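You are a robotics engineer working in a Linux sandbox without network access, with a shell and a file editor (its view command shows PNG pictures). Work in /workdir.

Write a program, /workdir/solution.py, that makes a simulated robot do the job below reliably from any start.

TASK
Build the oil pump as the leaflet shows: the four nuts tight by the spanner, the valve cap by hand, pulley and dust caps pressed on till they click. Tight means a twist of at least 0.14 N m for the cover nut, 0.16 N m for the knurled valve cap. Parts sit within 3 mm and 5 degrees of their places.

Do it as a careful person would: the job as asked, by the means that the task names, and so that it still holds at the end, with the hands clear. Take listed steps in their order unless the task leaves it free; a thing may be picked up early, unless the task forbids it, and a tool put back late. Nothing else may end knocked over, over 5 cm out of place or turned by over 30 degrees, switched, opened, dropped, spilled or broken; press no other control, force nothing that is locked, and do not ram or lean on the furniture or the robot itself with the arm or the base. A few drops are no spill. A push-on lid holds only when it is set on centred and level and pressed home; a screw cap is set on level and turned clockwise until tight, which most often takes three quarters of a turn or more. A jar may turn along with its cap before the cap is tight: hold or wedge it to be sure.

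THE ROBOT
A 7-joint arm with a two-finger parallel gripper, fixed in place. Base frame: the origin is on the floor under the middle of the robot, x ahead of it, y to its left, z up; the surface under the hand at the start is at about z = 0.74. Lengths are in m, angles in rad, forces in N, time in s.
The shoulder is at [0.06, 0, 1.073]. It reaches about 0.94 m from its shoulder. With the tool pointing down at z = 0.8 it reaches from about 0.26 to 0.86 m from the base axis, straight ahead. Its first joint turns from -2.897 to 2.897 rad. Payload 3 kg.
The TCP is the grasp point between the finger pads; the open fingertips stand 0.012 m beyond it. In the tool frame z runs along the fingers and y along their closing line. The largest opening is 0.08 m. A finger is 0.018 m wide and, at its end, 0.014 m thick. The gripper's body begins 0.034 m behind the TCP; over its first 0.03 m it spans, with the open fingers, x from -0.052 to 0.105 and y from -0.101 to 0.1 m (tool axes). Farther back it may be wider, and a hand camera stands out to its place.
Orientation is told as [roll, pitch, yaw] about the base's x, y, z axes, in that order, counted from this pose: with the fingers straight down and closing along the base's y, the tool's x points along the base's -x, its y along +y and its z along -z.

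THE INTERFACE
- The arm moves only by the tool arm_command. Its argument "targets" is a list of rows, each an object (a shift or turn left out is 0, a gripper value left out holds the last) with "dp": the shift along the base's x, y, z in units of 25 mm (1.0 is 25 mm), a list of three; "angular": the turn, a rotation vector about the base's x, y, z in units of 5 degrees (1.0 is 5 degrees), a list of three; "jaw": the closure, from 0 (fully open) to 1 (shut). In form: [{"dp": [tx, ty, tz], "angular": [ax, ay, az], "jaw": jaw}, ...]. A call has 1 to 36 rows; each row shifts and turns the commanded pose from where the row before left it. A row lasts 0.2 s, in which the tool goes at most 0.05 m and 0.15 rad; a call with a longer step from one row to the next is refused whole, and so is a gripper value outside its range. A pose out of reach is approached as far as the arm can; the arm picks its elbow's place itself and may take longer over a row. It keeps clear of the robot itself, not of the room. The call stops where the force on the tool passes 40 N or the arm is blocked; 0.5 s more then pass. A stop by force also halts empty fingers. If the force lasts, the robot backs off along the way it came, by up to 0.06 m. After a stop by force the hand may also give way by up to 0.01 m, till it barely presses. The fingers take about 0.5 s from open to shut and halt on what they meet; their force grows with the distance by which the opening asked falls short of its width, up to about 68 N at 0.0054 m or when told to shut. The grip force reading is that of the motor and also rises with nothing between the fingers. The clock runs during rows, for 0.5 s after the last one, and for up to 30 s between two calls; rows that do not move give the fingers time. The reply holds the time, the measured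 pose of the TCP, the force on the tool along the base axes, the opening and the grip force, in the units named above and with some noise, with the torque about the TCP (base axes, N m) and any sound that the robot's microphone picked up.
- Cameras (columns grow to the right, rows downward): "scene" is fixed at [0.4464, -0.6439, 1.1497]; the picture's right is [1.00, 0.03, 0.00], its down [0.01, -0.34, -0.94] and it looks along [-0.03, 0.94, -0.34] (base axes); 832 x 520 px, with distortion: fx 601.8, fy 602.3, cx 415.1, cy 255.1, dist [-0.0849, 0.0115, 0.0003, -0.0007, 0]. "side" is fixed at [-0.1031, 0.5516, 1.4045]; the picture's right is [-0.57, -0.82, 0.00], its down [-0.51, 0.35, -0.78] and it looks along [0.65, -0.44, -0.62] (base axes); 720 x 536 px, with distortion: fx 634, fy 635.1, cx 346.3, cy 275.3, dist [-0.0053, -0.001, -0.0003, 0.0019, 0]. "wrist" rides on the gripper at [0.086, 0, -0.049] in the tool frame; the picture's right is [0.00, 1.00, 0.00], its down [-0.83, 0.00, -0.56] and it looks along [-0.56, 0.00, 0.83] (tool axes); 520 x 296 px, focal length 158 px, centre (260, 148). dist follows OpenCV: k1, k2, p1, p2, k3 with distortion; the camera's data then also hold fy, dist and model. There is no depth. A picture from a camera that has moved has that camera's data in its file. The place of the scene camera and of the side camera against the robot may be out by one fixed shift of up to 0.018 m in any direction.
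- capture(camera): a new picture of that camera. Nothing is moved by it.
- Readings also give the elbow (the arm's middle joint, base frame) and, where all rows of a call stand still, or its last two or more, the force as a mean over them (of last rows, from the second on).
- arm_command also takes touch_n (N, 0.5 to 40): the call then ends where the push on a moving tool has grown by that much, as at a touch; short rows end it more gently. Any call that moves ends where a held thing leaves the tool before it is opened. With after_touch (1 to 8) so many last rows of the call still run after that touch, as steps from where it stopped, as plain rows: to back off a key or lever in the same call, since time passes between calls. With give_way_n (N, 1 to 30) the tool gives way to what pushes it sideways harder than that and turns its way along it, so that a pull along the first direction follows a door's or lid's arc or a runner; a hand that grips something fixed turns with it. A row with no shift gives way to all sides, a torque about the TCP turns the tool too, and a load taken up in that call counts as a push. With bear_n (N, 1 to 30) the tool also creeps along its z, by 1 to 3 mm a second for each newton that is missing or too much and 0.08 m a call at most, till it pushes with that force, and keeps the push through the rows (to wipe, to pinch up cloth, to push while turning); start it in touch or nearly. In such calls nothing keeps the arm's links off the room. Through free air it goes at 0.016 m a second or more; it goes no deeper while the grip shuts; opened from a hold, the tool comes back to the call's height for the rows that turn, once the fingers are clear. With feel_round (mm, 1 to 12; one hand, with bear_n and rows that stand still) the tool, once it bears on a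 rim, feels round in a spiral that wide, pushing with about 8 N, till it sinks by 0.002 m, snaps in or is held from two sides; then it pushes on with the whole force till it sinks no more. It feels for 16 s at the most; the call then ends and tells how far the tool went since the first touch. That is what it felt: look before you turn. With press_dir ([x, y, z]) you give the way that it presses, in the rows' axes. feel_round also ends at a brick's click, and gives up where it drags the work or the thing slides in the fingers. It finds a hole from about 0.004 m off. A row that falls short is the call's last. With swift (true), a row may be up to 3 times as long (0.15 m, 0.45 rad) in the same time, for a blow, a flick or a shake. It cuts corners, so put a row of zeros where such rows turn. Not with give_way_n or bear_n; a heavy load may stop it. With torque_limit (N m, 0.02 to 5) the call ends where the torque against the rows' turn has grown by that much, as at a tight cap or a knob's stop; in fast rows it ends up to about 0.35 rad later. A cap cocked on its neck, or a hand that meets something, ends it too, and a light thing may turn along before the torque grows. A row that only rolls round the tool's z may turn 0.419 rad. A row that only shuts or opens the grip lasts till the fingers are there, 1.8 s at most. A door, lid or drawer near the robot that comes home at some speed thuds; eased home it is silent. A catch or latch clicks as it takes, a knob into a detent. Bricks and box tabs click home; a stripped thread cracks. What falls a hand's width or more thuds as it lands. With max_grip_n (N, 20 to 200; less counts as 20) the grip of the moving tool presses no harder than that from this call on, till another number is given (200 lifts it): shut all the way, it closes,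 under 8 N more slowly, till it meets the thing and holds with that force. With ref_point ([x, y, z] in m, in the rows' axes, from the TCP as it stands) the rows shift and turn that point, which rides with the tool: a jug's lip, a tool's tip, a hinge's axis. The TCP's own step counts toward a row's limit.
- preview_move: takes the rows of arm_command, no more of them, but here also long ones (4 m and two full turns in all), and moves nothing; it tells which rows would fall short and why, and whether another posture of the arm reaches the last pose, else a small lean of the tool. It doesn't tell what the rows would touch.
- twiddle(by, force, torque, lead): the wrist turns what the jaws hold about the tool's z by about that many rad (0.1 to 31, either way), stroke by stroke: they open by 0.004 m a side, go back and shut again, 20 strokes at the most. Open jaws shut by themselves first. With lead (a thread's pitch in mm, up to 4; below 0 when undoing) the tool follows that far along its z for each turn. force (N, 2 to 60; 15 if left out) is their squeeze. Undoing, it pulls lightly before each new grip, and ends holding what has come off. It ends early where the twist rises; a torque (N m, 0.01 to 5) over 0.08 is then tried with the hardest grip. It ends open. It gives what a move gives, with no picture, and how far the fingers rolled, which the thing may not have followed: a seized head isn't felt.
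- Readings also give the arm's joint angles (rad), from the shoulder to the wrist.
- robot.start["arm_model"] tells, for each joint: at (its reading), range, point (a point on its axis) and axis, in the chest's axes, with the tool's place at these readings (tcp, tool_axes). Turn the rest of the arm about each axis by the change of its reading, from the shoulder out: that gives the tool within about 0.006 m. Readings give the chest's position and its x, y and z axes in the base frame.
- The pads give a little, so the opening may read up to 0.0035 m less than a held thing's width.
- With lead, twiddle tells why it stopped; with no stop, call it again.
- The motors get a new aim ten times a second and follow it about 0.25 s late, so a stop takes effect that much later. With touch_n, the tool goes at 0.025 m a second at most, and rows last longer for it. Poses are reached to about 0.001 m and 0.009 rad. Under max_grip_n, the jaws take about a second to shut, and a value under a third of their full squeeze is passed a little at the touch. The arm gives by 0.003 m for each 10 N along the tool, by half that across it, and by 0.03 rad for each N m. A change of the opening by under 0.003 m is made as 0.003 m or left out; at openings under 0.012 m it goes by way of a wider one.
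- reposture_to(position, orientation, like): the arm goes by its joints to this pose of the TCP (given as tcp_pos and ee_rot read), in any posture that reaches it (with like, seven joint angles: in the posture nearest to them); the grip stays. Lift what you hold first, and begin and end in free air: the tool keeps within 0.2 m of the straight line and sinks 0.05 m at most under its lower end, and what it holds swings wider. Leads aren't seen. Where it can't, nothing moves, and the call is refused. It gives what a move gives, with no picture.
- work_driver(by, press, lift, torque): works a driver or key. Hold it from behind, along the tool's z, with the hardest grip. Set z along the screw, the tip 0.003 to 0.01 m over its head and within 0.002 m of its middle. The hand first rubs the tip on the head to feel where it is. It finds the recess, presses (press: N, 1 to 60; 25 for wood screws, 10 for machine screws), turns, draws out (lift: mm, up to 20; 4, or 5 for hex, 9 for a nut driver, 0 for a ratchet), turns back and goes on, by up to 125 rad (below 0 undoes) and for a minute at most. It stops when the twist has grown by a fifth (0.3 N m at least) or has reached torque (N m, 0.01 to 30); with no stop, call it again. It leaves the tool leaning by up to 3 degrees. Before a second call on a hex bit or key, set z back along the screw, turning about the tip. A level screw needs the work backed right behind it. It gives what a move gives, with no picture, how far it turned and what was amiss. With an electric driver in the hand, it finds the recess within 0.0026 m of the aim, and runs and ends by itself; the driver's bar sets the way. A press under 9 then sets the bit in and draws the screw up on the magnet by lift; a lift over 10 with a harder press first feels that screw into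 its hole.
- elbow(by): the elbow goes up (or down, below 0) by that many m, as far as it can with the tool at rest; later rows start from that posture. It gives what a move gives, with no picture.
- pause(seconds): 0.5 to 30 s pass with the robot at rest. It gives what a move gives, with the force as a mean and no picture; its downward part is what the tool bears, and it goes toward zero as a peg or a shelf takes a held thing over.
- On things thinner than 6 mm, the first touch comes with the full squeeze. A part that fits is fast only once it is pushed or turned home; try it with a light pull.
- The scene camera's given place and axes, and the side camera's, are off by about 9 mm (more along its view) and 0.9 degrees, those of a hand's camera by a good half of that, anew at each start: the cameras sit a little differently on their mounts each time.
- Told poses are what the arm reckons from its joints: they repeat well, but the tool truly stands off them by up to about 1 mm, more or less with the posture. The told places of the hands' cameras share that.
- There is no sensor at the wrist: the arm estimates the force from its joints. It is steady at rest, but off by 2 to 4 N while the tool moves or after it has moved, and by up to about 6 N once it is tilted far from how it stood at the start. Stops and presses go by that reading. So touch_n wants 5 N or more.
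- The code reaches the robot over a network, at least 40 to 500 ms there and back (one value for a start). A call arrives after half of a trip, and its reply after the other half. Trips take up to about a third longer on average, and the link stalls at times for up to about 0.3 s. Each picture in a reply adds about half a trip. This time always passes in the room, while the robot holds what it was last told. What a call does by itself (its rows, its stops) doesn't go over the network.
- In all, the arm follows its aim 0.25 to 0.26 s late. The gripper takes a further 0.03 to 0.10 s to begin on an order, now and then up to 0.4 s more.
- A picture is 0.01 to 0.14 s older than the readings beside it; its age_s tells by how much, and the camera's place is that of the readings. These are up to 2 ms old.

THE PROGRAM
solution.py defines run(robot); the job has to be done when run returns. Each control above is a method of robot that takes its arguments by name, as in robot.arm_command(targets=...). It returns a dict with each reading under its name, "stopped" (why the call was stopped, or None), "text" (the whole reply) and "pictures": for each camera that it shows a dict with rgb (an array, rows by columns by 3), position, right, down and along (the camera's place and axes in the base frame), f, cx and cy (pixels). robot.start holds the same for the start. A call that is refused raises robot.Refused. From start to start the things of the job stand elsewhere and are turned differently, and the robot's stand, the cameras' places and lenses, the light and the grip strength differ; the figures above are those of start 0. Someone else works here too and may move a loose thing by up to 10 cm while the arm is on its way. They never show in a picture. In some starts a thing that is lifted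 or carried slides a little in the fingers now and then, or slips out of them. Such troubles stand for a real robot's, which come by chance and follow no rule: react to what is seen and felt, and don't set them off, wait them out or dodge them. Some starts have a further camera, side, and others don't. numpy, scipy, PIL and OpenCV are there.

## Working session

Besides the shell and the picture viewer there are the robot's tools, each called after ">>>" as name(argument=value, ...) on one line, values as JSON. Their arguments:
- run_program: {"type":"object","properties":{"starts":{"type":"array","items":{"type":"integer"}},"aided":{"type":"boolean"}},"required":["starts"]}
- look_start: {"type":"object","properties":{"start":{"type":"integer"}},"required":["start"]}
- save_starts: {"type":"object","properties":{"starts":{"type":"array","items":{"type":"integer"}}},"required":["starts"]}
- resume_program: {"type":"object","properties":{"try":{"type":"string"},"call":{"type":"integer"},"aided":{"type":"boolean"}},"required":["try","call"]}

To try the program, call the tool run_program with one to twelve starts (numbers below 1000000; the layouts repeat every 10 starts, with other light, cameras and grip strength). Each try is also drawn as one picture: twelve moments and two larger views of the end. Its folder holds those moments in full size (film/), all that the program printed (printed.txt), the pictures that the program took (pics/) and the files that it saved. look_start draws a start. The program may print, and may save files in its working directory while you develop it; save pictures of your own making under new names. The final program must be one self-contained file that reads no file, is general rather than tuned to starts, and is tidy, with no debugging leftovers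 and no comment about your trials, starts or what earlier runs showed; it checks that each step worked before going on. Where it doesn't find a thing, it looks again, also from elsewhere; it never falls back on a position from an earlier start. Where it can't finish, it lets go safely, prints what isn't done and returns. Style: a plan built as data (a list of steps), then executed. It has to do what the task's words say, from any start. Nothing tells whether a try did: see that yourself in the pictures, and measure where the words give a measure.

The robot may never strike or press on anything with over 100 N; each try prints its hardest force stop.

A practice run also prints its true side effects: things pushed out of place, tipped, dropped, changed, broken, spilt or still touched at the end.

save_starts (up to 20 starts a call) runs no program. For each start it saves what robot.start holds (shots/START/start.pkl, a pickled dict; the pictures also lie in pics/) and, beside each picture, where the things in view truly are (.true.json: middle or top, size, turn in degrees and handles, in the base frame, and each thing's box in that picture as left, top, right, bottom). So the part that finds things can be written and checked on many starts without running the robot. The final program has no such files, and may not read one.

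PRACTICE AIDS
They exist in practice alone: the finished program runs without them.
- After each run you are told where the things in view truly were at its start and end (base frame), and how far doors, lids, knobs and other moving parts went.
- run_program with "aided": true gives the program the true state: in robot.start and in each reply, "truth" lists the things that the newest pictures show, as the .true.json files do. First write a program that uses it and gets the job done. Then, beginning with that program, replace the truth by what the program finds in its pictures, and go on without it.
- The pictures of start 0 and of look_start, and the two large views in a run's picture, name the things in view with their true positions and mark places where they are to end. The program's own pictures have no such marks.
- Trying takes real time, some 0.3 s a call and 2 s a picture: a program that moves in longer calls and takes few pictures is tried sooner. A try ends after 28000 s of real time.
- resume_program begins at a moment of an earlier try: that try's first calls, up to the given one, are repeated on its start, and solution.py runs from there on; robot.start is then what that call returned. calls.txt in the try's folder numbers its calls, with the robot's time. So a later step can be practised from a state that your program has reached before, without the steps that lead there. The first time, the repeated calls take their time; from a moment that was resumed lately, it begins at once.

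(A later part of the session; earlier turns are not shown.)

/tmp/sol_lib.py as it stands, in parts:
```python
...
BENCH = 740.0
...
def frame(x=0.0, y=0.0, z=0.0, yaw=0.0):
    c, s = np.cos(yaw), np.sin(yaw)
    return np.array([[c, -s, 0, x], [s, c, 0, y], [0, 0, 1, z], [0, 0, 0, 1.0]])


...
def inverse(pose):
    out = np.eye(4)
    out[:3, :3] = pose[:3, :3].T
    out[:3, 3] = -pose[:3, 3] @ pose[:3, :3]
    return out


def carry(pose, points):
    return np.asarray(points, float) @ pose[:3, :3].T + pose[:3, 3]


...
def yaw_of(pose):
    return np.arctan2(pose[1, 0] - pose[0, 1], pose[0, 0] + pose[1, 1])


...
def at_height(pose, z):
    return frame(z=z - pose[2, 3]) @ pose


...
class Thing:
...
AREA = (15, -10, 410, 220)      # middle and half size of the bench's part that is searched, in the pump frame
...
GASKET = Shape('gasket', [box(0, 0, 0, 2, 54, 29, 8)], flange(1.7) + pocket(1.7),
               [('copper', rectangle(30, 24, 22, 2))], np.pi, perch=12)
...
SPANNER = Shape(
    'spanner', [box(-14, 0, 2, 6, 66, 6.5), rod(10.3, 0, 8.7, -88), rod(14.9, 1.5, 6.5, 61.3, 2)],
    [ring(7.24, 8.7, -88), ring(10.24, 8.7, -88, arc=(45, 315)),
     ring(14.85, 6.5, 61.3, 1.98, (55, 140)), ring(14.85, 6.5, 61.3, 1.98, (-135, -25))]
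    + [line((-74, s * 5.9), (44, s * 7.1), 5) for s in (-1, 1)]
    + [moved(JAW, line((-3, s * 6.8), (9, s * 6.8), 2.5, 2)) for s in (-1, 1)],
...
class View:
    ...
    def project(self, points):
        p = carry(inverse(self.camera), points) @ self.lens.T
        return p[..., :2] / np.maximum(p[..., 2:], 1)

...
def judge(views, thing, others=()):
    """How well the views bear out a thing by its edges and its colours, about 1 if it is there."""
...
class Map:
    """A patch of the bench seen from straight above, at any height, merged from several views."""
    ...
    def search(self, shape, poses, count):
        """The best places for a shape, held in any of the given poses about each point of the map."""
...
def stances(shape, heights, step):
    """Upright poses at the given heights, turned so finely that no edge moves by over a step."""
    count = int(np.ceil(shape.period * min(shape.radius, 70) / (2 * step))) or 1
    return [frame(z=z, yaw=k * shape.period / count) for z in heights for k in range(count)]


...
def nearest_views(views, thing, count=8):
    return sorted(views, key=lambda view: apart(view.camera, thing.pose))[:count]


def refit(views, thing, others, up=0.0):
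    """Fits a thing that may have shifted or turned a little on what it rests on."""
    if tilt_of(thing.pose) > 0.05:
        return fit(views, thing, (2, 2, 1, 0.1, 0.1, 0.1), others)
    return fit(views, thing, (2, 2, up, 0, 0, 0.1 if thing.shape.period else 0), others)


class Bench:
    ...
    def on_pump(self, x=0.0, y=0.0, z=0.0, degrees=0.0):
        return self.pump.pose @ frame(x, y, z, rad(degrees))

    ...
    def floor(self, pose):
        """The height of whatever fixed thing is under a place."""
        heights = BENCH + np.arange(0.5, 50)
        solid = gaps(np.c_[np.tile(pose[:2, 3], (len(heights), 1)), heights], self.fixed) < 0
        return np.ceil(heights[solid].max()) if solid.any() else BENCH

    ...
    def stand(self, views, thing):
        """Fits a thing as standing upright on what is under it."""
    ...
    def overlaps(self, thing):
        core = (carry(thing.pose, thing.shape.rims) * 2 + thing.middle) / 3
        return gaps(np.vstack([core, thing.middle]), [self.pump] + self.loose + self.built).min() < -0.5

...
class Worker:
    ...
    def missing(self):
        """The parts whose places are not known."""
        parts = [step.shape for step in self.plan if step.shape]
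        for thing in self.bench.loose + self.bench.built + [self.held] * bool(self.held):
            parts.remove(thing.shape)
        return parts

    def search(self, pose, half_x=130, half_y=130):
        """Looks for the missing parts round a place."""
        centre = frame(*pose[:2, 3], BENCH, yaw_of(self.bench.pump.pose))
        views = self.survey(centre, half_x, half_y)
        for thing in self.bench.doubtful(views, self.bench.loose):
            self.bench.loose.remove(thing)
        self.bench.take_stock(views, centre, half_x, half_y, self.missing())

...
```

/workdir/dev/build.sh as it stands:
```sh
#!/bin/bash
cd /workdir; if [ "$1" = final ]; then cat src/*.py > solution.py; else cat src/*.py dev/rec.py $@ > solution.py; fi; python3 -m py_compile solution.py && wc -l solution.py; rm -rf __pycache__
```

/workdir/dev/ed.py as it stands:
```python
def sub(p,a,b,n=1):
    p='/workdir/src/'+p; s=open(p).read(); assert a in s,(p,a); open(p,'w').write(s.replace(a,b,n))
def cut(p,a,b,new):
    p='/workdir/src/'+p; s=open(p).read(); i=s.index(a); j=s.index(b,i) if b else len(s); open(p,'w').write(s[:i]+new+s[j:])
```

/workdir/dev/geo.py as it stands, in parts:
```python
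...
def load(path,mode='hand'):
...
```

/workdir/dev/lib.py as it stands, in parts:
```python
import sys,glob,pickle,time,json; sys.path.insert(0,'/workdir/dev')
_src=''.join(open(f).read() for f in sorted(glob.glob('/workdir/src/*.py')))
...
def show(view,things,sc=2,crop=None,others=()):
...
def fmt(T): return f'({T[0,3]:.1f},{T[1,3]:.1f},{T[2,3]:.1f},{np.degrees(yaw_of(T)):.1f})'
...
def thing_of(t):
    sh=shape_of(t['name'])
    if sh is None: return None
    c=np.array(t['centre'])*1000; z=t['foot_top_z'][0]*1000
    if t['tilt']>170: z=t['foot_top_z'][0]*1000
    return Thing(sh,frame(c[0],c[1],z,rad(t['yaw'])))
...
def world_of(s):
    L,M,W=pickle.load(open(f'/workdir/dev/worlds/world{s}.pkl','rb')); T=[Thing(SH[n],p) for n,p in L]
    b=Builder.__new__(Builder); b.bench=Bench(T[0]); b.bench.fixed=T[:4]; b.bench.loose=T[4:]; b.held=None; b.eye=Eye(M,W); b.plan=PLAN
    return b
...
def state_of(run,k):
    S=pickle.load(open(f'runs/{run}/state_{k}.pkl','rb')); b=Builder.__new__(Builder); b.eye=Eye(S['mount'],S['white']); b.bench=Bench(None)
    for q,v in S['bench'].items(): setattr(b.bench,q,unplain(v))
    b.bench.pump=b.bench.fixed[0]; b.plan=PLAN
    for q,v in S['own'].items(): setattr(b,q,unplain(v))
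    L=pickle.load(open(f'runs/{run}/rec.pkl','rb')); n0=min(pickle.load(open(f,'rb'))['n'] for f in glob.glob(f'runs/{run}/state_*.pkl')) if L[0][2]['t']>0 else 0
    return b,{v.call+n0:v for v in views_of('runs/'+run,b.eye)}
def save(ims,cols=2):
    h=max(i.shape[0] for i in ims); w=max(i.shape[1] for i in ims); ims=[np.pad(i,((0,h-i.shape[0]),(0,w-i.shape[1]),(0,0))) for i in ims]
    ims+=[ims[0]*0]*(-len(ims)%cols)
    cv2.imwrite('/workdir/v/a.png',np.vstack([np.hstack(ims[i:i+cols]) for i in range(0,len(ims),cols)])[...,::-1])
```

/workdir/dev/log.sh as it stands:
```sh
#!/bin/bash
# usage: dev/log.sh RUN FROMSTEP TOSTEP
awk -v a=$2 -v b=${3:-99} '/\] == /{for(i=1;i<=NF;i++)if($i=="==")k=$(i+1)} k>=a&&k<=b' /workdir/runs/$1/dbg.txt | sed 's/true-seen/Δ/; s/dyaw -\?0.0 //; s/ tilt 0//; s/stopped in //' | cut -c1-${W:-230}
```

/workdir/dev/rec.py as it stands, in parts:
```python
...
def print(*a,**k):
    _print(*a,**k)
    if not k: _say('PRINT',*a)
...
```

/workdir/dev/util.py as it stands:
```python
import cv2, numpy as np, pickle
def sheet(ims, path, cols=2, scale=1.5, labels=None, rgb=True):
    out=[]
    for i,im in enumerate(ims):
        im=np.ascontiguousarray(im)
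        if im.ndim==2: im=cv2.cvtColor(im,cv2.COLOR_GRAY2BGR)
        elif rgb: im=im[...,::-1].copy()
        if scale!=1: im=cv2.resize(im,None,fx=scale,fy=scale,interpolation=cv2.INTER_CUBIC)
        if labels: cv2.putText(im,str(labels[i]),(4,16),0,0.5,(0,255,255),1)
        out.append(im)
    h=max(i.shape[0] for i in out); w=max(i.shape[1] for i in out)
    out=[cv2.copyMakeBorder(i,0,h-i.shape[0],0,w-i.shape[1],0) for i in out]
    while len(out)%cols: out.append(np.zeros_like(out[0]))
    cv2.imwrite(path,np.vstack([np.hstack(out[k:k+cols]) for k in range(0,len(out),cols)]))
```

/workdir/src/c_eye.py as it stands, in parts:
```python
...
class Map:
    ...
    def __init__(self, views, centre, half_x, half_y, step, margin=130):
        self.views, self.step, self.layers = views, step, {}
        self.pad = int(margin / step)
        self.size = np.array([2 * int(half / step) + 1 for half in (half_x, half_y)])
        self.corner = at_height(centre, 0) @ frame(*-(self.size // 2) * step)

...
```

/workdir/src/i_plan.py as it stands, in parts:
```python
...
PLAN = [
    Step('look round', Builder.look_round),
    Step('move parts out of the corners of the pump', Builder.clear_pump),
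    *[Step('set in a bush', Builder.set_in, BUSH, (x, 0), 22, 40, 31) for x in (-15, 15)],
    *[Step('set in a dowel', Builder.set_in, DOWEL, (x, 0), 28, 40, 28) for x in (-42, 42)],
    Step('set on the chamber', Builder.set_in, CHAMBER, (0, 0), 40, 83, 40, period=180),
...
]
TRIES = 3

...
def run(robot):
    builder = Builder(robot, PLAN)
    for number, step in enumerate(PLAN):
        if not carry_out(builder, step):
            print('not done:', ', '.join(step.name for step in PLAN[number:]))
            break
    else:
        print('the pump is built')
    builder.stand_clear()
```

```bash
cd /workdir && for s in 31 32; do dev/log.sh 043_start$s 0 | grep -v 'found\|grasp\|stop: row . *[0-9]*: touch\|lowered True\|inspect' | cut -c1-170; done
```

```text
[0 t0] == 0 look round (0, 0) cpu 0
[70 t74] == 1 move parts out of the corners of the pump (0, 0) cpu 23
[70 t74] == 2 set in a bush (-15, 0) cpu 23
[80 t110] took (-31.3,87.7,0.0|0.0) 1.04 Δ [0.5, -0.5, 0.0] hand (-31.5,87.1,39.8|-104.9|0.1,0.3) hold (-0.0,0.0,-24.4|105.0) w16.5
[82 t114] hold seen [0.8, 0.0, -0.3] [0.1, -1.9, -0.0] 1.02 TRUE in hand [0.1, -0.3, 0.0] w16.5 
[92 t127] == 3 set in a bush (15, 0) cpu 24
[101 t138] took (-72.2,-160.2,0.0|0.0) 1.01 Δ [-0.2, -0.8, 0.0] hand (-72.3,-159.7,40.5|-165.0) hold (0.2,0.0,-24.5|165.0) w16.5
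[103 t141] hold seen [1.0, -0.0, -0.5] [-0.0, 1.0, 0.0] 0.78 TRUE in hand [-0.7, -0.3, 0.2] w16.5 
[111 t151] == 4 set in a dowel (-42, 0) cpu 24
[121 t165] took (232.4,-178.7,4.0|0.0) 1.13 Δ [0.4, -0.5, 0.0] hand (232.4,-179.2,58.3|150.1) hold (-0.3,0.0,-38.7|-150.0) w6.6
[123 t168] hold seen [-4.8, -0.3, 2.0] [0.2, 0.8, 0.0] 0.76 TRUE in hand [-0.0, -0.3, -0.2] w6.6 
[131 t178] == 5 set in a dowel (42, 0) cpu 25
[141 t191] took (284.3,-175.3,4.0|0.0) 1.12 Δ [-0.4, -0.4, 0.0] hand (284.1,-175.6,58.3|135.0|0.2,0.0) hold (-0.3,0.0,-38.8|-135.0) w6.8
[143 t194] hold seen [0.6, -0.1, -1.5] [0.2, 6.2, -0.0] 0.68 TRUE in hand [0.4, 0.4, 0.0] tilt 1 w6.8 
[152 t205] == 6 set on the chamber (0, 0) cpu 25
[161 t217] took (-295.9,-116.8,14.0|176.8) 0.94 Δ [-0.1, -0.2, 0.0] dyaw 0.2 hand (-295.7,-116.6,45.8|176.6|0.2,-0.1) hold (0.5,0.0,-15.9|0.0) w57.8
[163 t220] hold seen [0.0, 0.0, -0.2] [-0.0, 0.3, 0.2] 1.02 TRUE in hand [-0.5, 0.2, 0.1] dyaw -0.1 w57.8 
[172 t234] == 7 set in the long gear (-15, 0) cpu 25
[181 t245] took (37.5,-179.1,0.0|0.1) 0.99 Δ [-0.3, -0.6, 0.0] dyaw -0.1 hand (37.4,-178.7,88.3|-180.0) hold (-0.6,0.0,-72.5|-180.0) w10.7
[183 t248] hold seen [1.8, 0.2, -1.4] [-0.2, 1.8, -0.3] 0.91 TRUE in hand [-0.4, 0.3, 0.1] dyaw 0.1 w10.7 
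[191 t259] == 8 set in the short gear (15, 0) cpu 26
[200 t270] took (34.3,118.8,0.0|4.8) 0.81 Δ [-0.2, -0.2, 0.0] dyaw 0.3 hand (34.5,118.0,62.7|155.0) hold (0.4,0.0,-47.1|-150.0) w11.1
[202 t273] hold seen [2.2, -0.1, -1.1] [0.1, 2.6, 0.0] 0.87 TRUE in hand [0.0, -0.5, 0.3] dyaw 0.1 w11.1 
[211 t286] == 9 lay on the gasket (0, 0) cpu 26
[220 t298] took (-290.4,-17.2,26.0|176.8) 0.95 Δ [0.4, -0.9, 0.0] dyaw 0.2 hand (-290.5,-17.3,52.6|176.7|0.2,-12.1) hold (-2.1,0.0,-10.8|0.0|0.0,12.0) w57.5
[221 t301]    stop: row 13: the held thing left the tool   z128.6 [1.4, -2.3, -2.3] w46.6
[221 t301] PRINT lay on the gasket: the arm was stopped on its way: row 13: the held thing left the tool; the commanded pose is now the measured one
[234 t314] searched (0.5,0.1,158.8|-179.8|-0.1,-11.8) missing ['gasket']
[282 t359] searched (15.0,-10.0,0.0|0.0) missing ['gasket']
[282 t359] dbg find TypeError("'NoneType' object is not subscriptable")
[282 t359] PRINT lay on the gasket: no gasket is to be seen
[331 t405] searched (15.0,-10.0,0.0|0.0) missing ['gasket']
[331 t405] dbg find TypeError("'NoneType' object is not subscriptable")
[331 t405] PRINT lay on the gasket: no gasket is to be seen
[332 t407] PRINT not done: lay on the gasket, set on the cover, run down a nut, run down a nut, run down a nut, run down a nut, take the spanner, tighten a nut, tighten a
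[333 t408] end real 271
[0 t0] == 0 look round (0, 0) cpu 0
[66 t79] == 1 move parts out of the corners of the pump (0, 0) cpu 22
[75 t116] took (105.8,0.3,10.3|43.5) 0.93 Δ [0.4, -0.3, -0.5] dyaw -0.5 hand (108.7,0.5,41.1|-174.0) hold (3.4,0.0,-15.0|-142.5) w12.5
[79 t123] put down (141.3,87.0,0.5|30.3) hand (144.4,86.4,32.0|172.3|-0.0,0.2)
[79 t123] == 2 set in a bush (-15, 0) cpu 24
[88 t136] took (-1.2,-120.1,-0.2|0.0) 1.09 Δ [0.8, -0.4, 0.0] hand (-1.1,-120.3,40.5|179.8|-0.3,0.1) hold (0.1,0.0,-24.6|-180.0) w16.3
[90 t138] hold seen [3.0, -0.1, -2.0] [-0.1, 2.0, 0.0] 1.02 TRUE in hand [-0.4, -0.3, 0.0] tilt 1 w16.3 
[101 t154] == 3 set in a bush (15, 0) cpu 24
[111 t167] took (-176.8,87.9,13.8|0.0) 1.06 Δ [0.8, -0.9, 0.0] hand (-176.5,87.1,53.2|165.0) hold (0.1,0.0,-23.8|-165.0) w16.3
[113 t170] hold seen [0.9, 0.0, -1.0] [0.1, 1.2, -0.0] 0.75 TRUE in hand [-0.6, -0.0, -0.9] tilt 1 w16.3 
[121 t183] == 4 set in a dowel (-42, 0) cpu 25
[130 t196] took (228.0,-176.6,4.2|0.0) 1.09 Δ [0.3, -0.2, 0.0] hand (227.7,-176.8,58.9|135.0) hold (-0.1,0.0,-39.2|-135.0) w6.8
[132 t200] hold seen [-2.2, 0.1, 0.2] [-0.1, 0.5, -0.0] 0.84 TRUE in hand [-0.2, -0.4, 0.7] w6.8 
[141 t212] == 5 set in a dowel (42, 0) cpu 25
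[151 t227] took (279.9,-174.4,4.3|0.0) 1.12 Δ [0.1, -0.2, 0.0] hand (280.1,-174.4,59.4|135.0) hold (0.0,0.0,-39.0|-135.0) w6.8
[153 t231] hold seen [-5.8, 0.0, 0.3] [0.1, -7.2, -0.0] 0.71 TRUE in hand [0.5, 0.2, 0.3] w6.8 
[162 t242] == 6 set on the chamber (0, 0) cpu 26
[171 t256] took (-260.5,-135.7,14.1|0.7) 0.96 Δ [0.3, 0.3, -1.0] dyaw 0.3 hand (-275.4,-136.2,46.4|-179.2) hold (-14.8,0.0,-15.9|-180.0) w57.9
[173 t260] hold seen [0.4, 0.0, -1.1] [-0.1, 0.4, -0.2] 1.07 TRUE in hand [0.3, -0.7, -0.4] dyaw -0.1 w57.9 
[181 t273] == 7 set in the long gear (-15, 0) cpu 26
[190 t285] took (13.0,59.1,0.2|13.2) 0.95 Δ [0.6, -0.1, 0.0] dyaw -0.1 hand (13.5,59.0,88.5|118.4) hold (-0.3,0.0,-72.2|-105.0) w10.8
[192 t288] hold seen [0.6, -0.4, -0.3] [0.0, 2.5, 0.2] 0.85 TRUE in hand [0.4, -1.4, 0.2] dyaw 0.2 tilt 1 w10.8 
[201 t302] == 8 set in the short gear (15, 0) cpu 27
[212 t317] took (18.9,-196.3,-0.4|20.2) 0.98 Δ [-0.1, -0.3, 0.0] dyaw -0.2 hand (19.2,-197.1,62.1|170.0) hold (-0.1,0.0,-46.9|-150.0) w11.0
[214 t320] hold seen [2.5, 0.3, -1.5] [-0.3, 2.7, -0.1] 0.91 TRUE in hand [-0.2, 0.0, 0.1] dyaw -0.2 w11.0 
[224 t336] == 9 lay on the gasket (0, 0) cpu 27
[272 t388] searched (15.0,-10.0,0.0|0.0) missing ['gasket', 'spanner']
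[272 t388] dbg find TypeError("'NoneType' object is not subscriptable")
[272 t388] PRINT lay on the gasket: no gasket is to be seen
[321 t446] searched (15.0,-10.0,0.0|0.0) missing ['gasket', 'spanner']
[321 t446] dbg find TypeError("'NoneType' object is not subscriptable")
[321 t446] PRINT lay on the gasket: no gasket is to be seen
[370 t503] searched (15.0,-10.0,0.0|0.0) missing ['gasket', 'spanner']
[370 t503] dbg find TypeError("'NoneType' object is not subscriptable")
[370 t503] PRINT lay on the gasket: no gasket is to be seen
[371 t509] PRINT not done: lay on the gasket, set on the cover, run down a nut, run down a nut, run down a nut, run down a nut, take the spanner, tighten a nut, tighten a
[372 t510] end real 329
```

View /workdir/runs/043_start31/film.png

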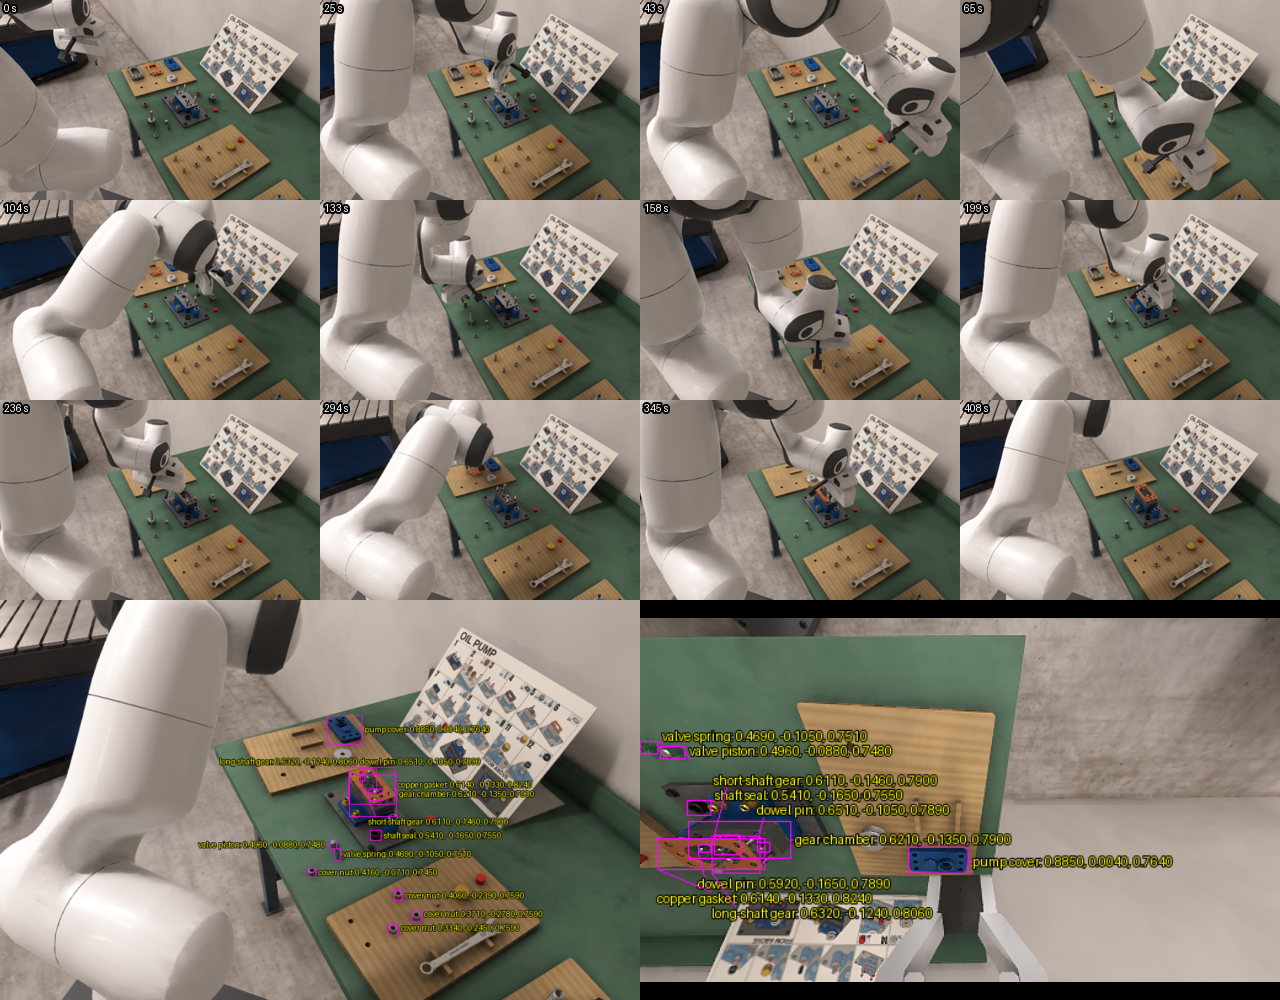

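```bash
cd /workdir && cat > dev/t22.py <<'EOF'
from lib import *
b,V=state_of('043_start32',1)
V=[v for c,v in V.items() if c<=66]
T={}
for v in V:
    for t in v.truth: T[t['name']+str(np.round(t['centre'],2))]=t
print(b.eye.white,[s.name for s in b.missing()], sorted((round(t.score,2),t.shape.name) for t in b.bench.loose)[:8])
g=[thing_of(t) for t in T.values() if 'gasket' in t['name']][0]
vs=nearest_views(V,g,2); print(judge(vs,g),refit(vs,g,[]).score)
for v in vs:
    p=carry(g.pose,GASKET.paint[0][1][:,:3]); u,w=v.project(p).round().astype(int).T; print(np.median(v.rgb[w,u],0))
sp=Thing(SPANNER,b.bench.on_pump(375,-20))
save([show(v,[g]) for v in vs]+[show(v,[]) for v in nearest_views(V,sp,2)])
EOF
python3 dev/t22.py
```

```text
[1.12 1.12 1.2 ] ['gasket', 'spanner'] [(np.float64(0.72), 'nut'), (np.float64(0.89), 'long gear'), (np.float64(0.9), 'piston'), (np.float64(0.92), 'short gear'), (np.float64(0.92), 'valve cap'), (np.float64(0.94), 'bush'), (np.float64(0.94), 'nut'), (np.float64(0.95), 'dust cap')]
0.8513514419019086 0.9045120753400675
[1.24 0.36 0.12]
[0.06 0.17 0.18]
```

View /workdir/v/a.png

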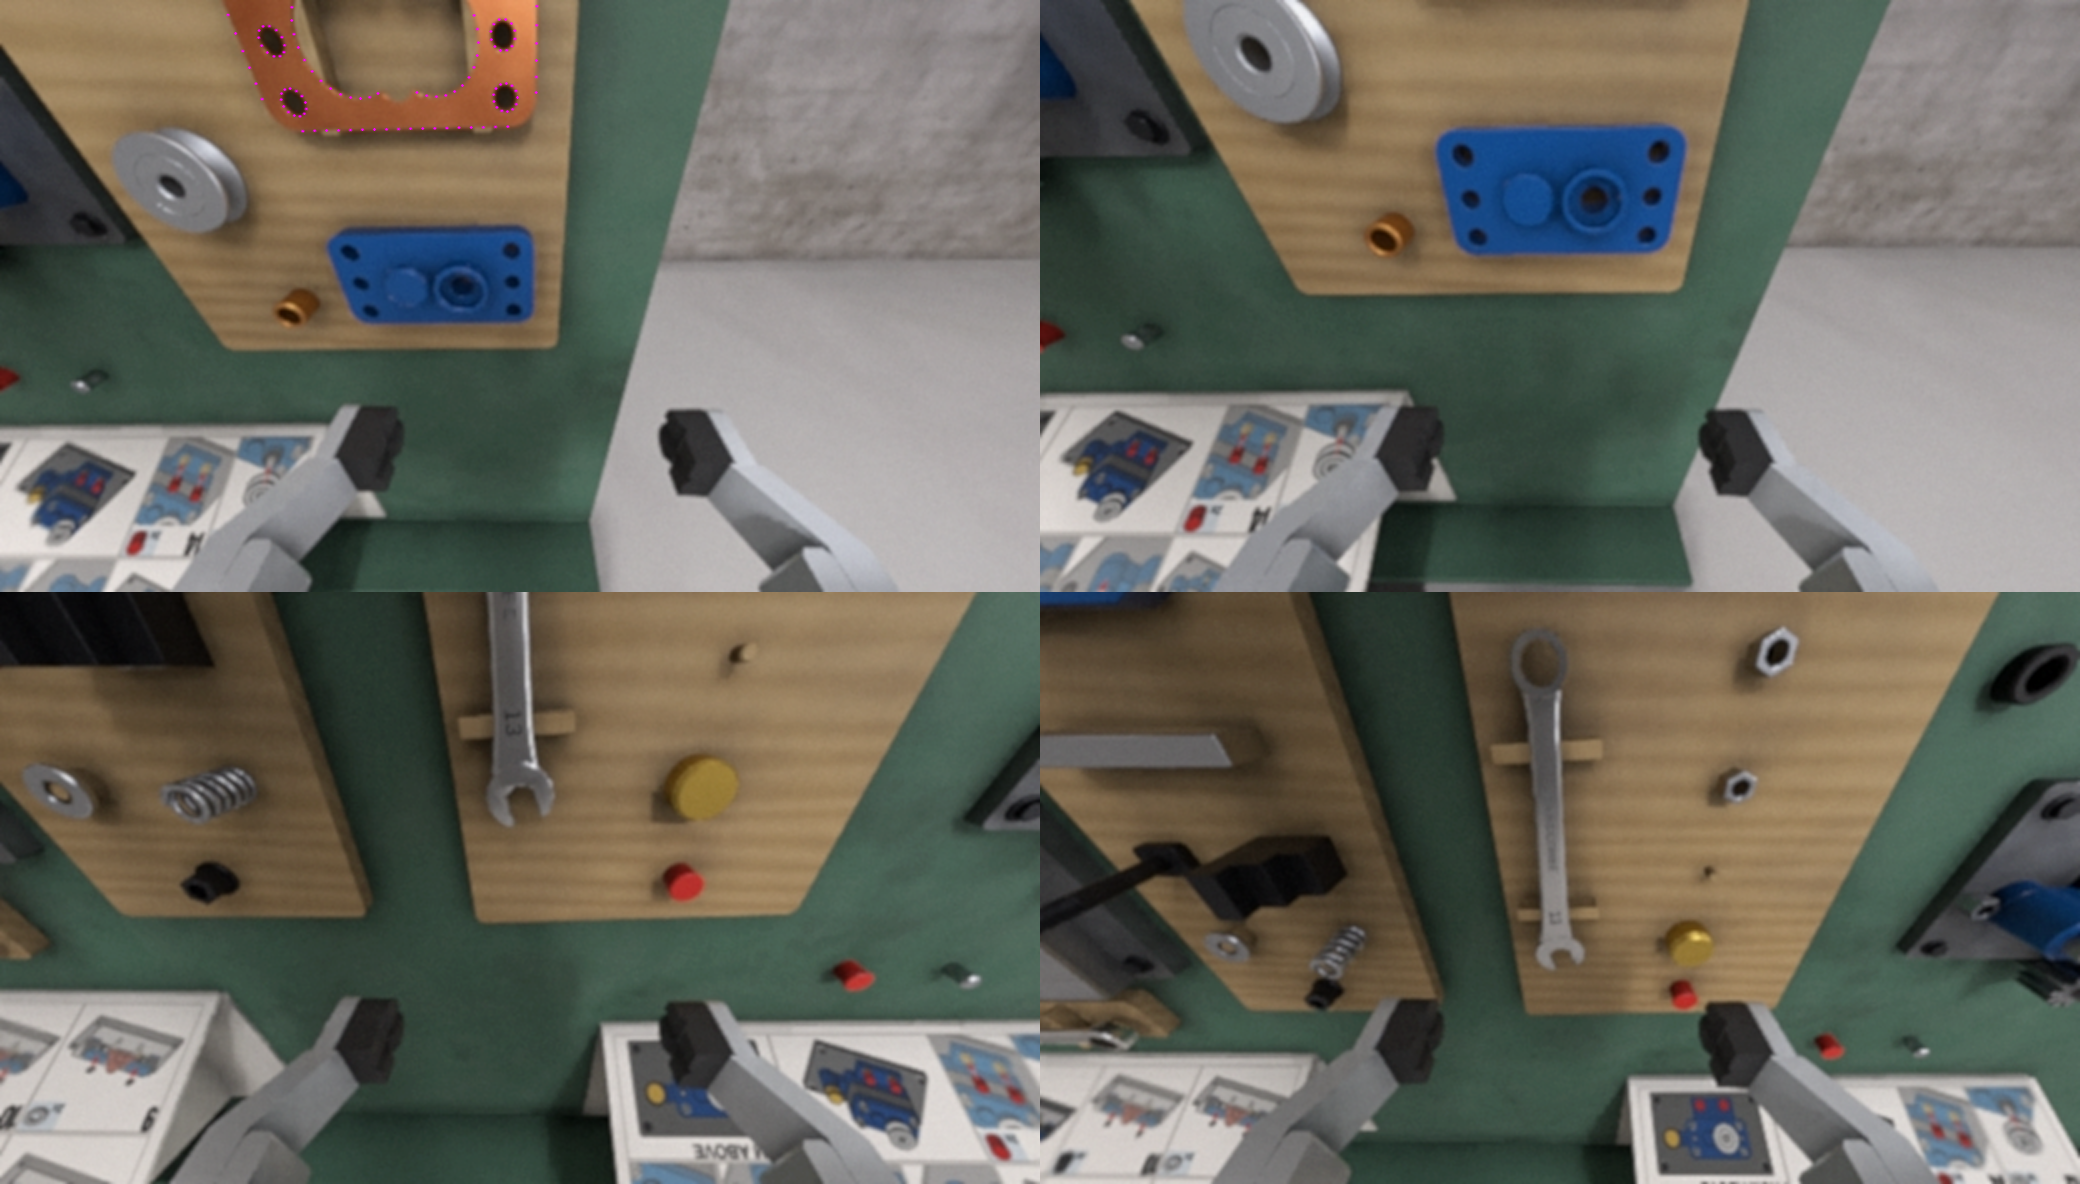

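```bash
cd /workdir && cat > dev/t22.py <<'EOF'
from lib import *
for run in ('043_start32','043_start31'):
    b,V=state_of(run,1)
    I=inverse(b.bench.pump.pose)
    print([(t.shape.name,fmt(I@t.pose),round(t.score,2)) for t in b.bench.fixed[1:]])
for s in range(10,20):
    b=world_of(s); I=inverse(b.bench.pump.pose); print(s,[fmt(I@t.pose) for t in b.bench.fixed[1:]])
EOF
python3 dev/t22.py
```

```text
[('wide board', '(-216.8,-30.7,0.0,0.6)', np.float64(1.01)), ('narrow board', '(294.9,-48.7,0.0,2.3)', np.float64(1.01)), ('leaflet', '(68.6,244.4,0.0,1.3)', np.float64(0.81))]
[('wide board', '(-245.0,-14.6,-0.0,-3.2)', np.float64(0.98)), ('narrow board', '(296.4,-49.5,-0.0,3.6)', np.float64(1.01)), ('leaflet', '(-44.8,236.6,-0.0,-3.7)', np.float64(0.72))]
10 ['(-246.8,-32.0,-0.0,-5.7)', '(307.4,2.0,-0.0,5.2)', '(74.7,227.3,-0.0,7.6)']
11 ['(-244.8,-14.6,0.0,-3.1)', '(296.5,-49.3,0.0,3.6)', '(-23.8,234.0,0.0,-3.0)']
12 ['(-217.1,-30.5,-0.0,0.5)', '(294.6,-49.2,-0.0,2.3)', '(87.0,244.3,-0.0,1.2)']
13 ['(-241.9,22.0,-0.0,-1.0)', '(276.9,0.5,-0.0,-2.4)', '(21.3,237.3,-0.0,-5.3)']
14 ['(-252.2,-50.0,-0.0,-4.4)', '(284.8,-3.2,-0.0,-8.2)', '(-71.9,196.2,-0.0,-0.9)']
15 ['(-242.0,-48.3,0.0,-3.3)', '(284.9,9.9,0.0,7.8)', '(29.9,241.6,0.0,1.6)']
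16 ['(-235.5,-39.1,-0.0,6.1)', '(271.6,5.2,-0.0,-8.2)', '(101.6,225.3,-0.0,6.2)']
17 ['(-227.8,12.4,-0.0,2.1)', '(300.5,-0.5,-0.0,12.8)', '(3.0,232.5,-0.0,-0.6)']
18 ['(-260.7,-6.7,-0.0,1.8)', '(267.3,20.7,-0.0,-1.3)', '(-3.1,224.9,-0.0,2.9)']
19 ['(-243.9,-15.5,-0.0,0.3)', '(280.2,-5.0,-0.0,-1.1)', '(92.9,201.5,-0.0,0.9)']
```

```bash
cd /workdir && cat > dev/t22.py <<'EOF'
from lib import *
b,V=state_of('043_start32',1); V=[v for c,v in V.items() if 14<c<=66]
I=inverse(b.bench.pump.pose)
ch=Map(V,b.bench.on_pump(*AREA[:2]),*AREA[2:],2.0)
for sh in (GASKET,SPANNER):
    for t in ch.search(sh,stances(sh,[BENCH+14+sh.perch],2),3):
        print(sh.name,fmt(I@t.pose),round(t.score,2),b.bench.overlaps(t),b.bench.floor(t.pose),end=' '); b.bench.stand(V,t); print(fmt(I@t.pose),round(t.score,2),b.bench.overlaps(t))
print([(t.shape.name,fmt(I@t.pose)) for t in b.bench.loose if t.shape.radius>20])
EOF
python3 dev/t22.py
```

```text
gasket (-263.2,-36.5,26.0,0.0) 0.8 False 755.0 (-263.2,-36.5,26.0,0.0) 0.0 False
gasket (-237.2,-32.5,26.0,3.9) 0.21 False 755.0 (-237.2,-32.5,26.0,3.9) 0.0 False
gasket (-289.2,-34.5,26.0,172.2) 0.21 False 755.0 (-289.2,-34.5,26.0,172.2) 0.0 False
spanner (362.8,-34.5,24.0,91.6) 0.83 False 753.0 (362.8,-34.5,24.0,91.6) 0.0 False
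spanner (364.8,-60.5,24.0,-88.4) 0.52 False 753.0 (364.8,-60.5,24.0,-88.4) 0.0 False
spanner (-217.2,-162.5,24.0,-3.3) 0.39 True 755.0 (-217.2,-162.5,24.0,-3.3) 0.0 True
[('cover', '(-262.9,68.3,14.5,0.7)'), ('chamber', '(-261.0,-136.2,14.1,0.6)'), ('pulley', '(-152.6,14.6,13.7,0.0)')]
```

```bash
cd /workdir && cat > /tmp/e.py <<'EOF'
import sys; sys.path.insert(0,'/workdir/dev')
from ed import *
sub('c_eye.py',"self.corner = at_height(centre, 0) @ frame(*-(self.size // 2) * step)","self.corner = frame(*centre[:2, 3], 0, yaw_of(centre)) @ frame(*-(self.size // 2) * step)")
sub('i_plan.py',"TRIES = 3","TRIES = 2")
sub('i_plan.py',"print('not done:', ', '.join(step.name for step in PLAN[number:]))","print('not done:', ', '.join(step.name for step in PLAN[number:][:1]))")
EOF
python3 /tmp/e.py; dev/build.sh; python3 - <<'EOF'
import pickle
L=pickle.load(open('/workdir/runs/043_start31/rec.pkl','rb'))
for n,k,r in L[222:240]:
    for t in r.get('truth') or []:
        if 'gasket' in t['name']: print(t); raise SystemExit
EOF
```

```text
1567 solution.py
{'name': 'copper gasket', 'centre': [0.614, -0.133, 0.824], 'size': [0.108, 0.058, 0.002], 'yaw': -137.0, 'tilt': 0, 'foot_top_z': [0.823, 0.824]}
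```

>>> run_program(starts=[33,34,35,36,37,38], aided=true)

```text
start 33: the simulator could not run this start; take another

start 34: the simulator could not run this start; take another

start 35: the simulator could not run this start; take another

start 36: the program ran to its end; ended at 1936 s after 1053 calls; force stops 1, the hardest at 40 N; side effects: none; picture: runs/044_start36/film.png
truly, at the start (base frame, m): bronze bush middle [0.466, 0.557, 0.749], turned 88.0 degrees; dowel pin middle [0.435, 0.31, 0.765], turned -53.0 degrees; bronze bush middle [0.278, 0.429, 0.749], turned 39.0 degrees; dowel pin middle [0.466, 0.268, 0.765], turned -53.0 degrees; shaft seal middle [0.474, 0.436, 0.751], turned -117.0 degrees; gear chamber middle [0.087, 0.601, 0.764], turned -39.0 degrees; copper gasket middle [0.15, 0.679, 0.767], turned -39.0 degrees; pump cover middle [0.216, 0.76, 0.764], turned -39.0 degrees; long-shaft gear middle [0.219, 0.403, 0.779], turned -172.0 degrees; short-shaft gear middle [0.297, 0.324, 0.763], turned 134.0 degrees; valve piston middle [0.503, 0.492, 0.748], turned -94.0 degrees; valve spring middle [0.332, 0.553, 0.761], turned -137.0 degrees; cover nut middle [0.264, 0.363, 0.745], turned -119.0 degrees; cover nut middle [0.507, 0.298, 0.759], turned -53.0 degrees; cover nut middle [0.429, 0.429, 0.755], turned 150.0 degrees; cover nut middle [0.547, 0.328, 0.759], turned -53.0 degrees
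truly, at the end (base frame, m): bronze bush middle [0.372, 0.526, 0.771], turned 43.0 degrees; dowel pin middle [0.353, 0.546, 0.789], turned -95.0 degrees; bronze bush middle [0.393, 0.505, 0.771], turned 96.0 degrees; dowel pin middle [0.412, 0.486, 0.789], turned -84.0 degrees; shaft seal middle [0.474, 0.436, 0.751], turned -117.0 degrees; gear chamber middle [0.383, 0.516, 0.79], turned -45.0 degrees; copper gasket middle [0.383, 0.516, 0.801], turned -45.0 degrees; pump cover middle [0.382, 0.516, 0.812], turned -45.0 degrees; long-shaft gear middle [0.372, 0.526, 0.806], turned -180.0 degrees; short-shaft gear middle [0.393, 0.505, 0.79], turned 165.0 degrees; valve piston middle [0.44, 0.458, 0.768], turned -31.0 degrees; valve spring middle [0.254, 0.479, 0.751], turned -137.0 degrees; cover nut middle [0.339, 0.532, 0.819], turned -58.0 degrees; cover nut middle [0.399, 0.472, 0.819], turned -110.0 degrees; cover nut middle [0.426, 0.499, 0.819], turned 173.0 degrees; cover nut middle [0.366, 0.559, 0.819], turned -77.0 degrees
set in the piston: the piston is not in its place
set in the piston: no piston is to be seen
not done: set in the piston

start 37: the simulator could not run this start; take another

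start 38: the simulator could not run this start; take another
```

```bash
cd /workdir; for s in 33 34 35 36 37 38; do tail -1 runs/044_start$s/dbg.txt; done
```

```text
[68 t110] grasp (23.2,-89.4,24.5|120.0) -> (-15.0,0.0,55.5|180.0)
[0 t0] == 0 look round (0, 0) cpu 0
[0 t0] == 0 look round (0, 0) cpu 0
[1053 t1936] end real 2502
[68 t71] == 1 move parts out of the corners of the pump (0, 0) cpu 23
[0 t0] == 0 look round (0, 0) cpu 0
```

```bash
cd /workdir && (dmesg 2>/dev/null | tail -3); cat /sys/fs/cgroup/memory.events /sys/fs/cgroup/memory.max /sys/fs/cgroup/memory.peak 2>/dev/null | tr '\n' ' '; free -m | head -2; ls runs/044_start33 runs/044_start34; cat runs/044_start34/printed.txt 2>/dev/null | tail -3; dev/log.sh 044_start36 0 | grep -v 'found\|grasp\|stop: row . *[0-9]*: touch\|lowered True\|inspect\|took\|window\|wound\|] corner' | sed 's/hold seen \[[^]]*\] \[[^]]*\]/hs/; s/TRUE in hand//' | cut -c1-170 | awk '/==/{printf "\n%s",$0;next}{sub(/\[[0-9]+ t[0-9]+\]/,"");printf " ;%s",$0}' | cut -c1-700
```

```text
               total        used        free      shared  buff/cache   available
Mem:            3984         353        3564          13         288        3631
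runs/044_start33:
dbg.txt
pics
printed.txt
solution.py
state_1.pkl
state_2.pkl

runs/044_start34:
dbg.txt
pics
printed.txt
solution.py

[0 t0] == 0 look round (0, 0) cpu 0
[68 t86] == 1 move parts out of the corners of the pump (0, 0) cpu 105 ; put down (-65.8,-117.2,0.0|0.0) hand (-71.5,-116.8,45.0|-180.0|-0.0,10.2)
[84 t153] == 2 set in a bush (-15, 0) cpu 109 ; hs 1.04  [0.3, -0.6, -0.1] tilt 180 w16.3 
[105 t193] == 3 set in a bush (15, 0) cpu 109 ; hs 0.79  [-0.1, 0.1, -0.6] tilt 1 w16.3 
[127 t230] == 4 set in a dowel (-42, 0) cpu 110 ; hs 0.86  [0.9, 0.4, 0.5] w6.7 
[149 t266] == 5 set in a dowel (42, 0) cpu 110 ; hs 0.80  [0.2, -0.4, 0.1] w6.7 
[171 t301] == 6 set on the chamber (0, 0) cpu 111 ; hs 1.03  [0.3, 0.1, -0.1] dyaw 0.2 w57.7 
[191 t339] == 7 set in the long gear (-15, 0) cpu 111 ; hs 0.91  [-0.0, 0.6, 0.2] tilt 1 w10.7 
[211 t374] == 8 set in the short gear (15, 0) cpu 112 ; hs 0.65  [0.2, 0.4, 0.0] dyaw 0.2 w10.7 
[230 t407] == 9 lay on the gasket (0, 0) cpu 112 ; hs 0.86  [0.6, -0.4, -0.5] dyaw -0.1 w57.3  ;    stop: row 3: the force on the tool passed its limit at 40 N (the readings are from after the stop)   z73.4 [2.1, -0.9, 1.1] w57.3
[255 t456] == 10 set on the cover (0, 0) cpu 113 ; hs 0.47  [0.3, -0.5, 0.0] dyaw 0.1 w57.7 
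[280 t502] == 11 run down a nut (42, 19) cpu 114 ; hs 1.29  [-0.0, -0.3, -0.3] dyaw -1.0 w12.2 
[343 t634] == 12 run down a nut (-42, -19) cpu 114 ; hs 1.34  [0.2, -0.6, 0.5] dyaw 0.3 tilt 1 w12.6 
[475 t861] == 13 run down a nut (-42, 19) cpu 115 ; hs 1.12  [-0.2, 0.5, 0.4] dyaw 0.2 w12.2 
[600 t1082] == 14 run down a nut (42, -19) cpu 116 ; hs 1.26  [0.8, 0.2, 0.8] dyaw -0.3 w12.6 
[663 t1214] == 15 take the spanner (0, 0) cpu 116
[673 t1232] == 16 tighten a nut (42, 19) cpu 116 ; nut (42.1,18.9,74.5|-108.4) 1.21 Δ [0.3, 0.2, 0.0] dyaw 3.4 ; hs 0.93  w13.3 (-0.1,0.2,-9.4|0.0) ; SPANNER ON ;0.10 -0.13 0.01 -0.03 0.21 0.06 0.12 0.05 0.31 0.10 -0.01 -0.11 0.09 0.20 0.14 0.10 -0.07 -0.07 -0.11 0.04 -0.07 -0.17 0.01 0.10 0.23 0.11  nut (41.8,19.1,74.3 ; hs 0.99  w13.3 (0.2,0.0,-9.7|0.0) ; SPANNER ON
-0.24 -0.16 -0.11 0.17 0.30 0.21 0.32 0.25 0.60 0.79 0.93 [736 t1353] == 17 tighten a nut (-42, -19) cpu 118 ; nut (-42.2,-19.1,74.4|-89.4) 1.26 Δ [-0.2, 0.3, 0.1] dyaw -0.5 ; hs 0.93  w13.3 (0.1,-0.0,-9.1|0.2|0.3,0.7) ; SPANNER ON ;0.08 -0.21 -0.22 -0.12 -0.16 -0.14 -0.08 -0.13 -0.22 -0.19 -0.14 -0.14 -0.27 -0.08 0.01 0.03  nut (-42.0,-19.0,74.5|53.9) 1.25 Δ [-0.5, 0.5, -1.0] dyaw 4.1 ; hs 1.03  w13.3 (0.4,-0.1,-9.7|0.1|0.3,0.4) ; SPANNER ON ;-0.07 -0.00 -0.04 0.08 -0.15 -0.00 -0.00 0.09 -0.03 -0.05 0.16 0.00 -0.04 0.16 0.03 0.11 0.07 0.32 0.36 0.37  nut (-42.2,-18.8,74.5|-0.6) 1.32 Δ [-0.5, 0.2, -1 ; hs 1.05  w13.3 (0.2,-0.1,-9.4|0.2|0.5,0.9) ; SPANNER ON
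0.82 0.76 0.60 [815 t1500] == 18 tighten a nut (-42, 19) cpu 119 ; nut (-41.9,19.4,74.6|-103.8) 1.30 Δ [-0.7, 0.4, -0.1] dyaw -1.1 ; hs 0.90  w13.3 (0.3,0.0,-9.5|0.3|0.6,0.6) ; SPANNER ON ;-0.14 -0.17 -0.03 -0.14 0.18 -0.21 -0.14 -0.22 -0.14 -0.01  nut (-42.2,18.9,74.4|-100.0) 1.30 Δ [-0.2, 0.5, -0.9] dyaw 2.0 ; hs 0.90  w13.3 (0.5,-0.0,-10.1|0.3|0.8,0.2) ; SPANNER ON ;-0.23 -0.03 -0.09 -0.18 0.02 -0.18 0.03 -0.11 -0.08 -0.11  nut (-42.2,19.0,74.4|-155.8) 1.27 Δ [-0.2, 0.5, -0.9] dyaw -1.1 ; hs 0.90  w13.3 (0.3,0.0,-9.6|0.0|1.1,0.6) ; SPANNER ON ;-0.05 0.08 -0.02 -0.08 0.05 0.06 0.13 -0.00 0.02 -0.16 -0.13  nut (-42.4,18.7,74.2|-158.3) 1.27 Δ [0.2, 0.6, -0.7] dyaw 0.4 ; hs 0.92  w13.3 (0.3,0
-0.05 0.01 0.03 0.09 0.41 0.36 0.47 0.64 0.76 0.94 [908 t1686] == 19 tighten a nut (42, -19) cpu 122 ; nut (41.7,-18.9,74.4|-77.1) 1.29 Δ [0.3, -0.4, 0.1] dyaw 2.2 ; hs 1.06  w13.3 (0.6,-0.1,-9.9|0.1|1.2,0.6) ; SPANNER ON ;0.12 0.34 -0.02 0.02 -0.16 -0.10 0.11 -0.04 0.02 0.05 -0.03 0.21 0.08 -0.04 -0.05 0.07 -0.06 0.06 0.10 -0.10 -0.02 0.14 -0.04 -0.15  nut (41.7,-19.0,74.3|24.6) ; hs 0.99  w13.3 (0.6,-0.0,-10.1|0.3|1.2,0.3) ; SPANNER ON
0.09 0.15 0.06 0.28 0.29 0.13 0.22 0.31 0.18 0.47 0.54 0.64 0.58 0.79 0.71 1.17 [974 t1812] == 20 put the spanner back (0, 0) cpu 123 ; hs 1.02  w13.3 (0.8,-0.0,-10.2|0.3|1.3,0.3)
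[979 t1822] == 21 set in the piston (81.7, 0) cpu 123 ; hs 0.96  [0.6, -0.4, 0.3] w10.7  ;    stop: row 3: it sank and bears again, or is held from two sides   z66.4 [2.3, 0.6, 1.3] w10.7 ; PRINT set in the piston: the piston is not in its place ; searched (15.0,-10.0,0.0|0.0) missing ['piston', 'seal'] ; dbg find TypeError("'NoneType' object is not subscriptable") ; PRINT set in the piston: no piston is to be seen ; PRINT not done: set in the piston ; end real 2502
```

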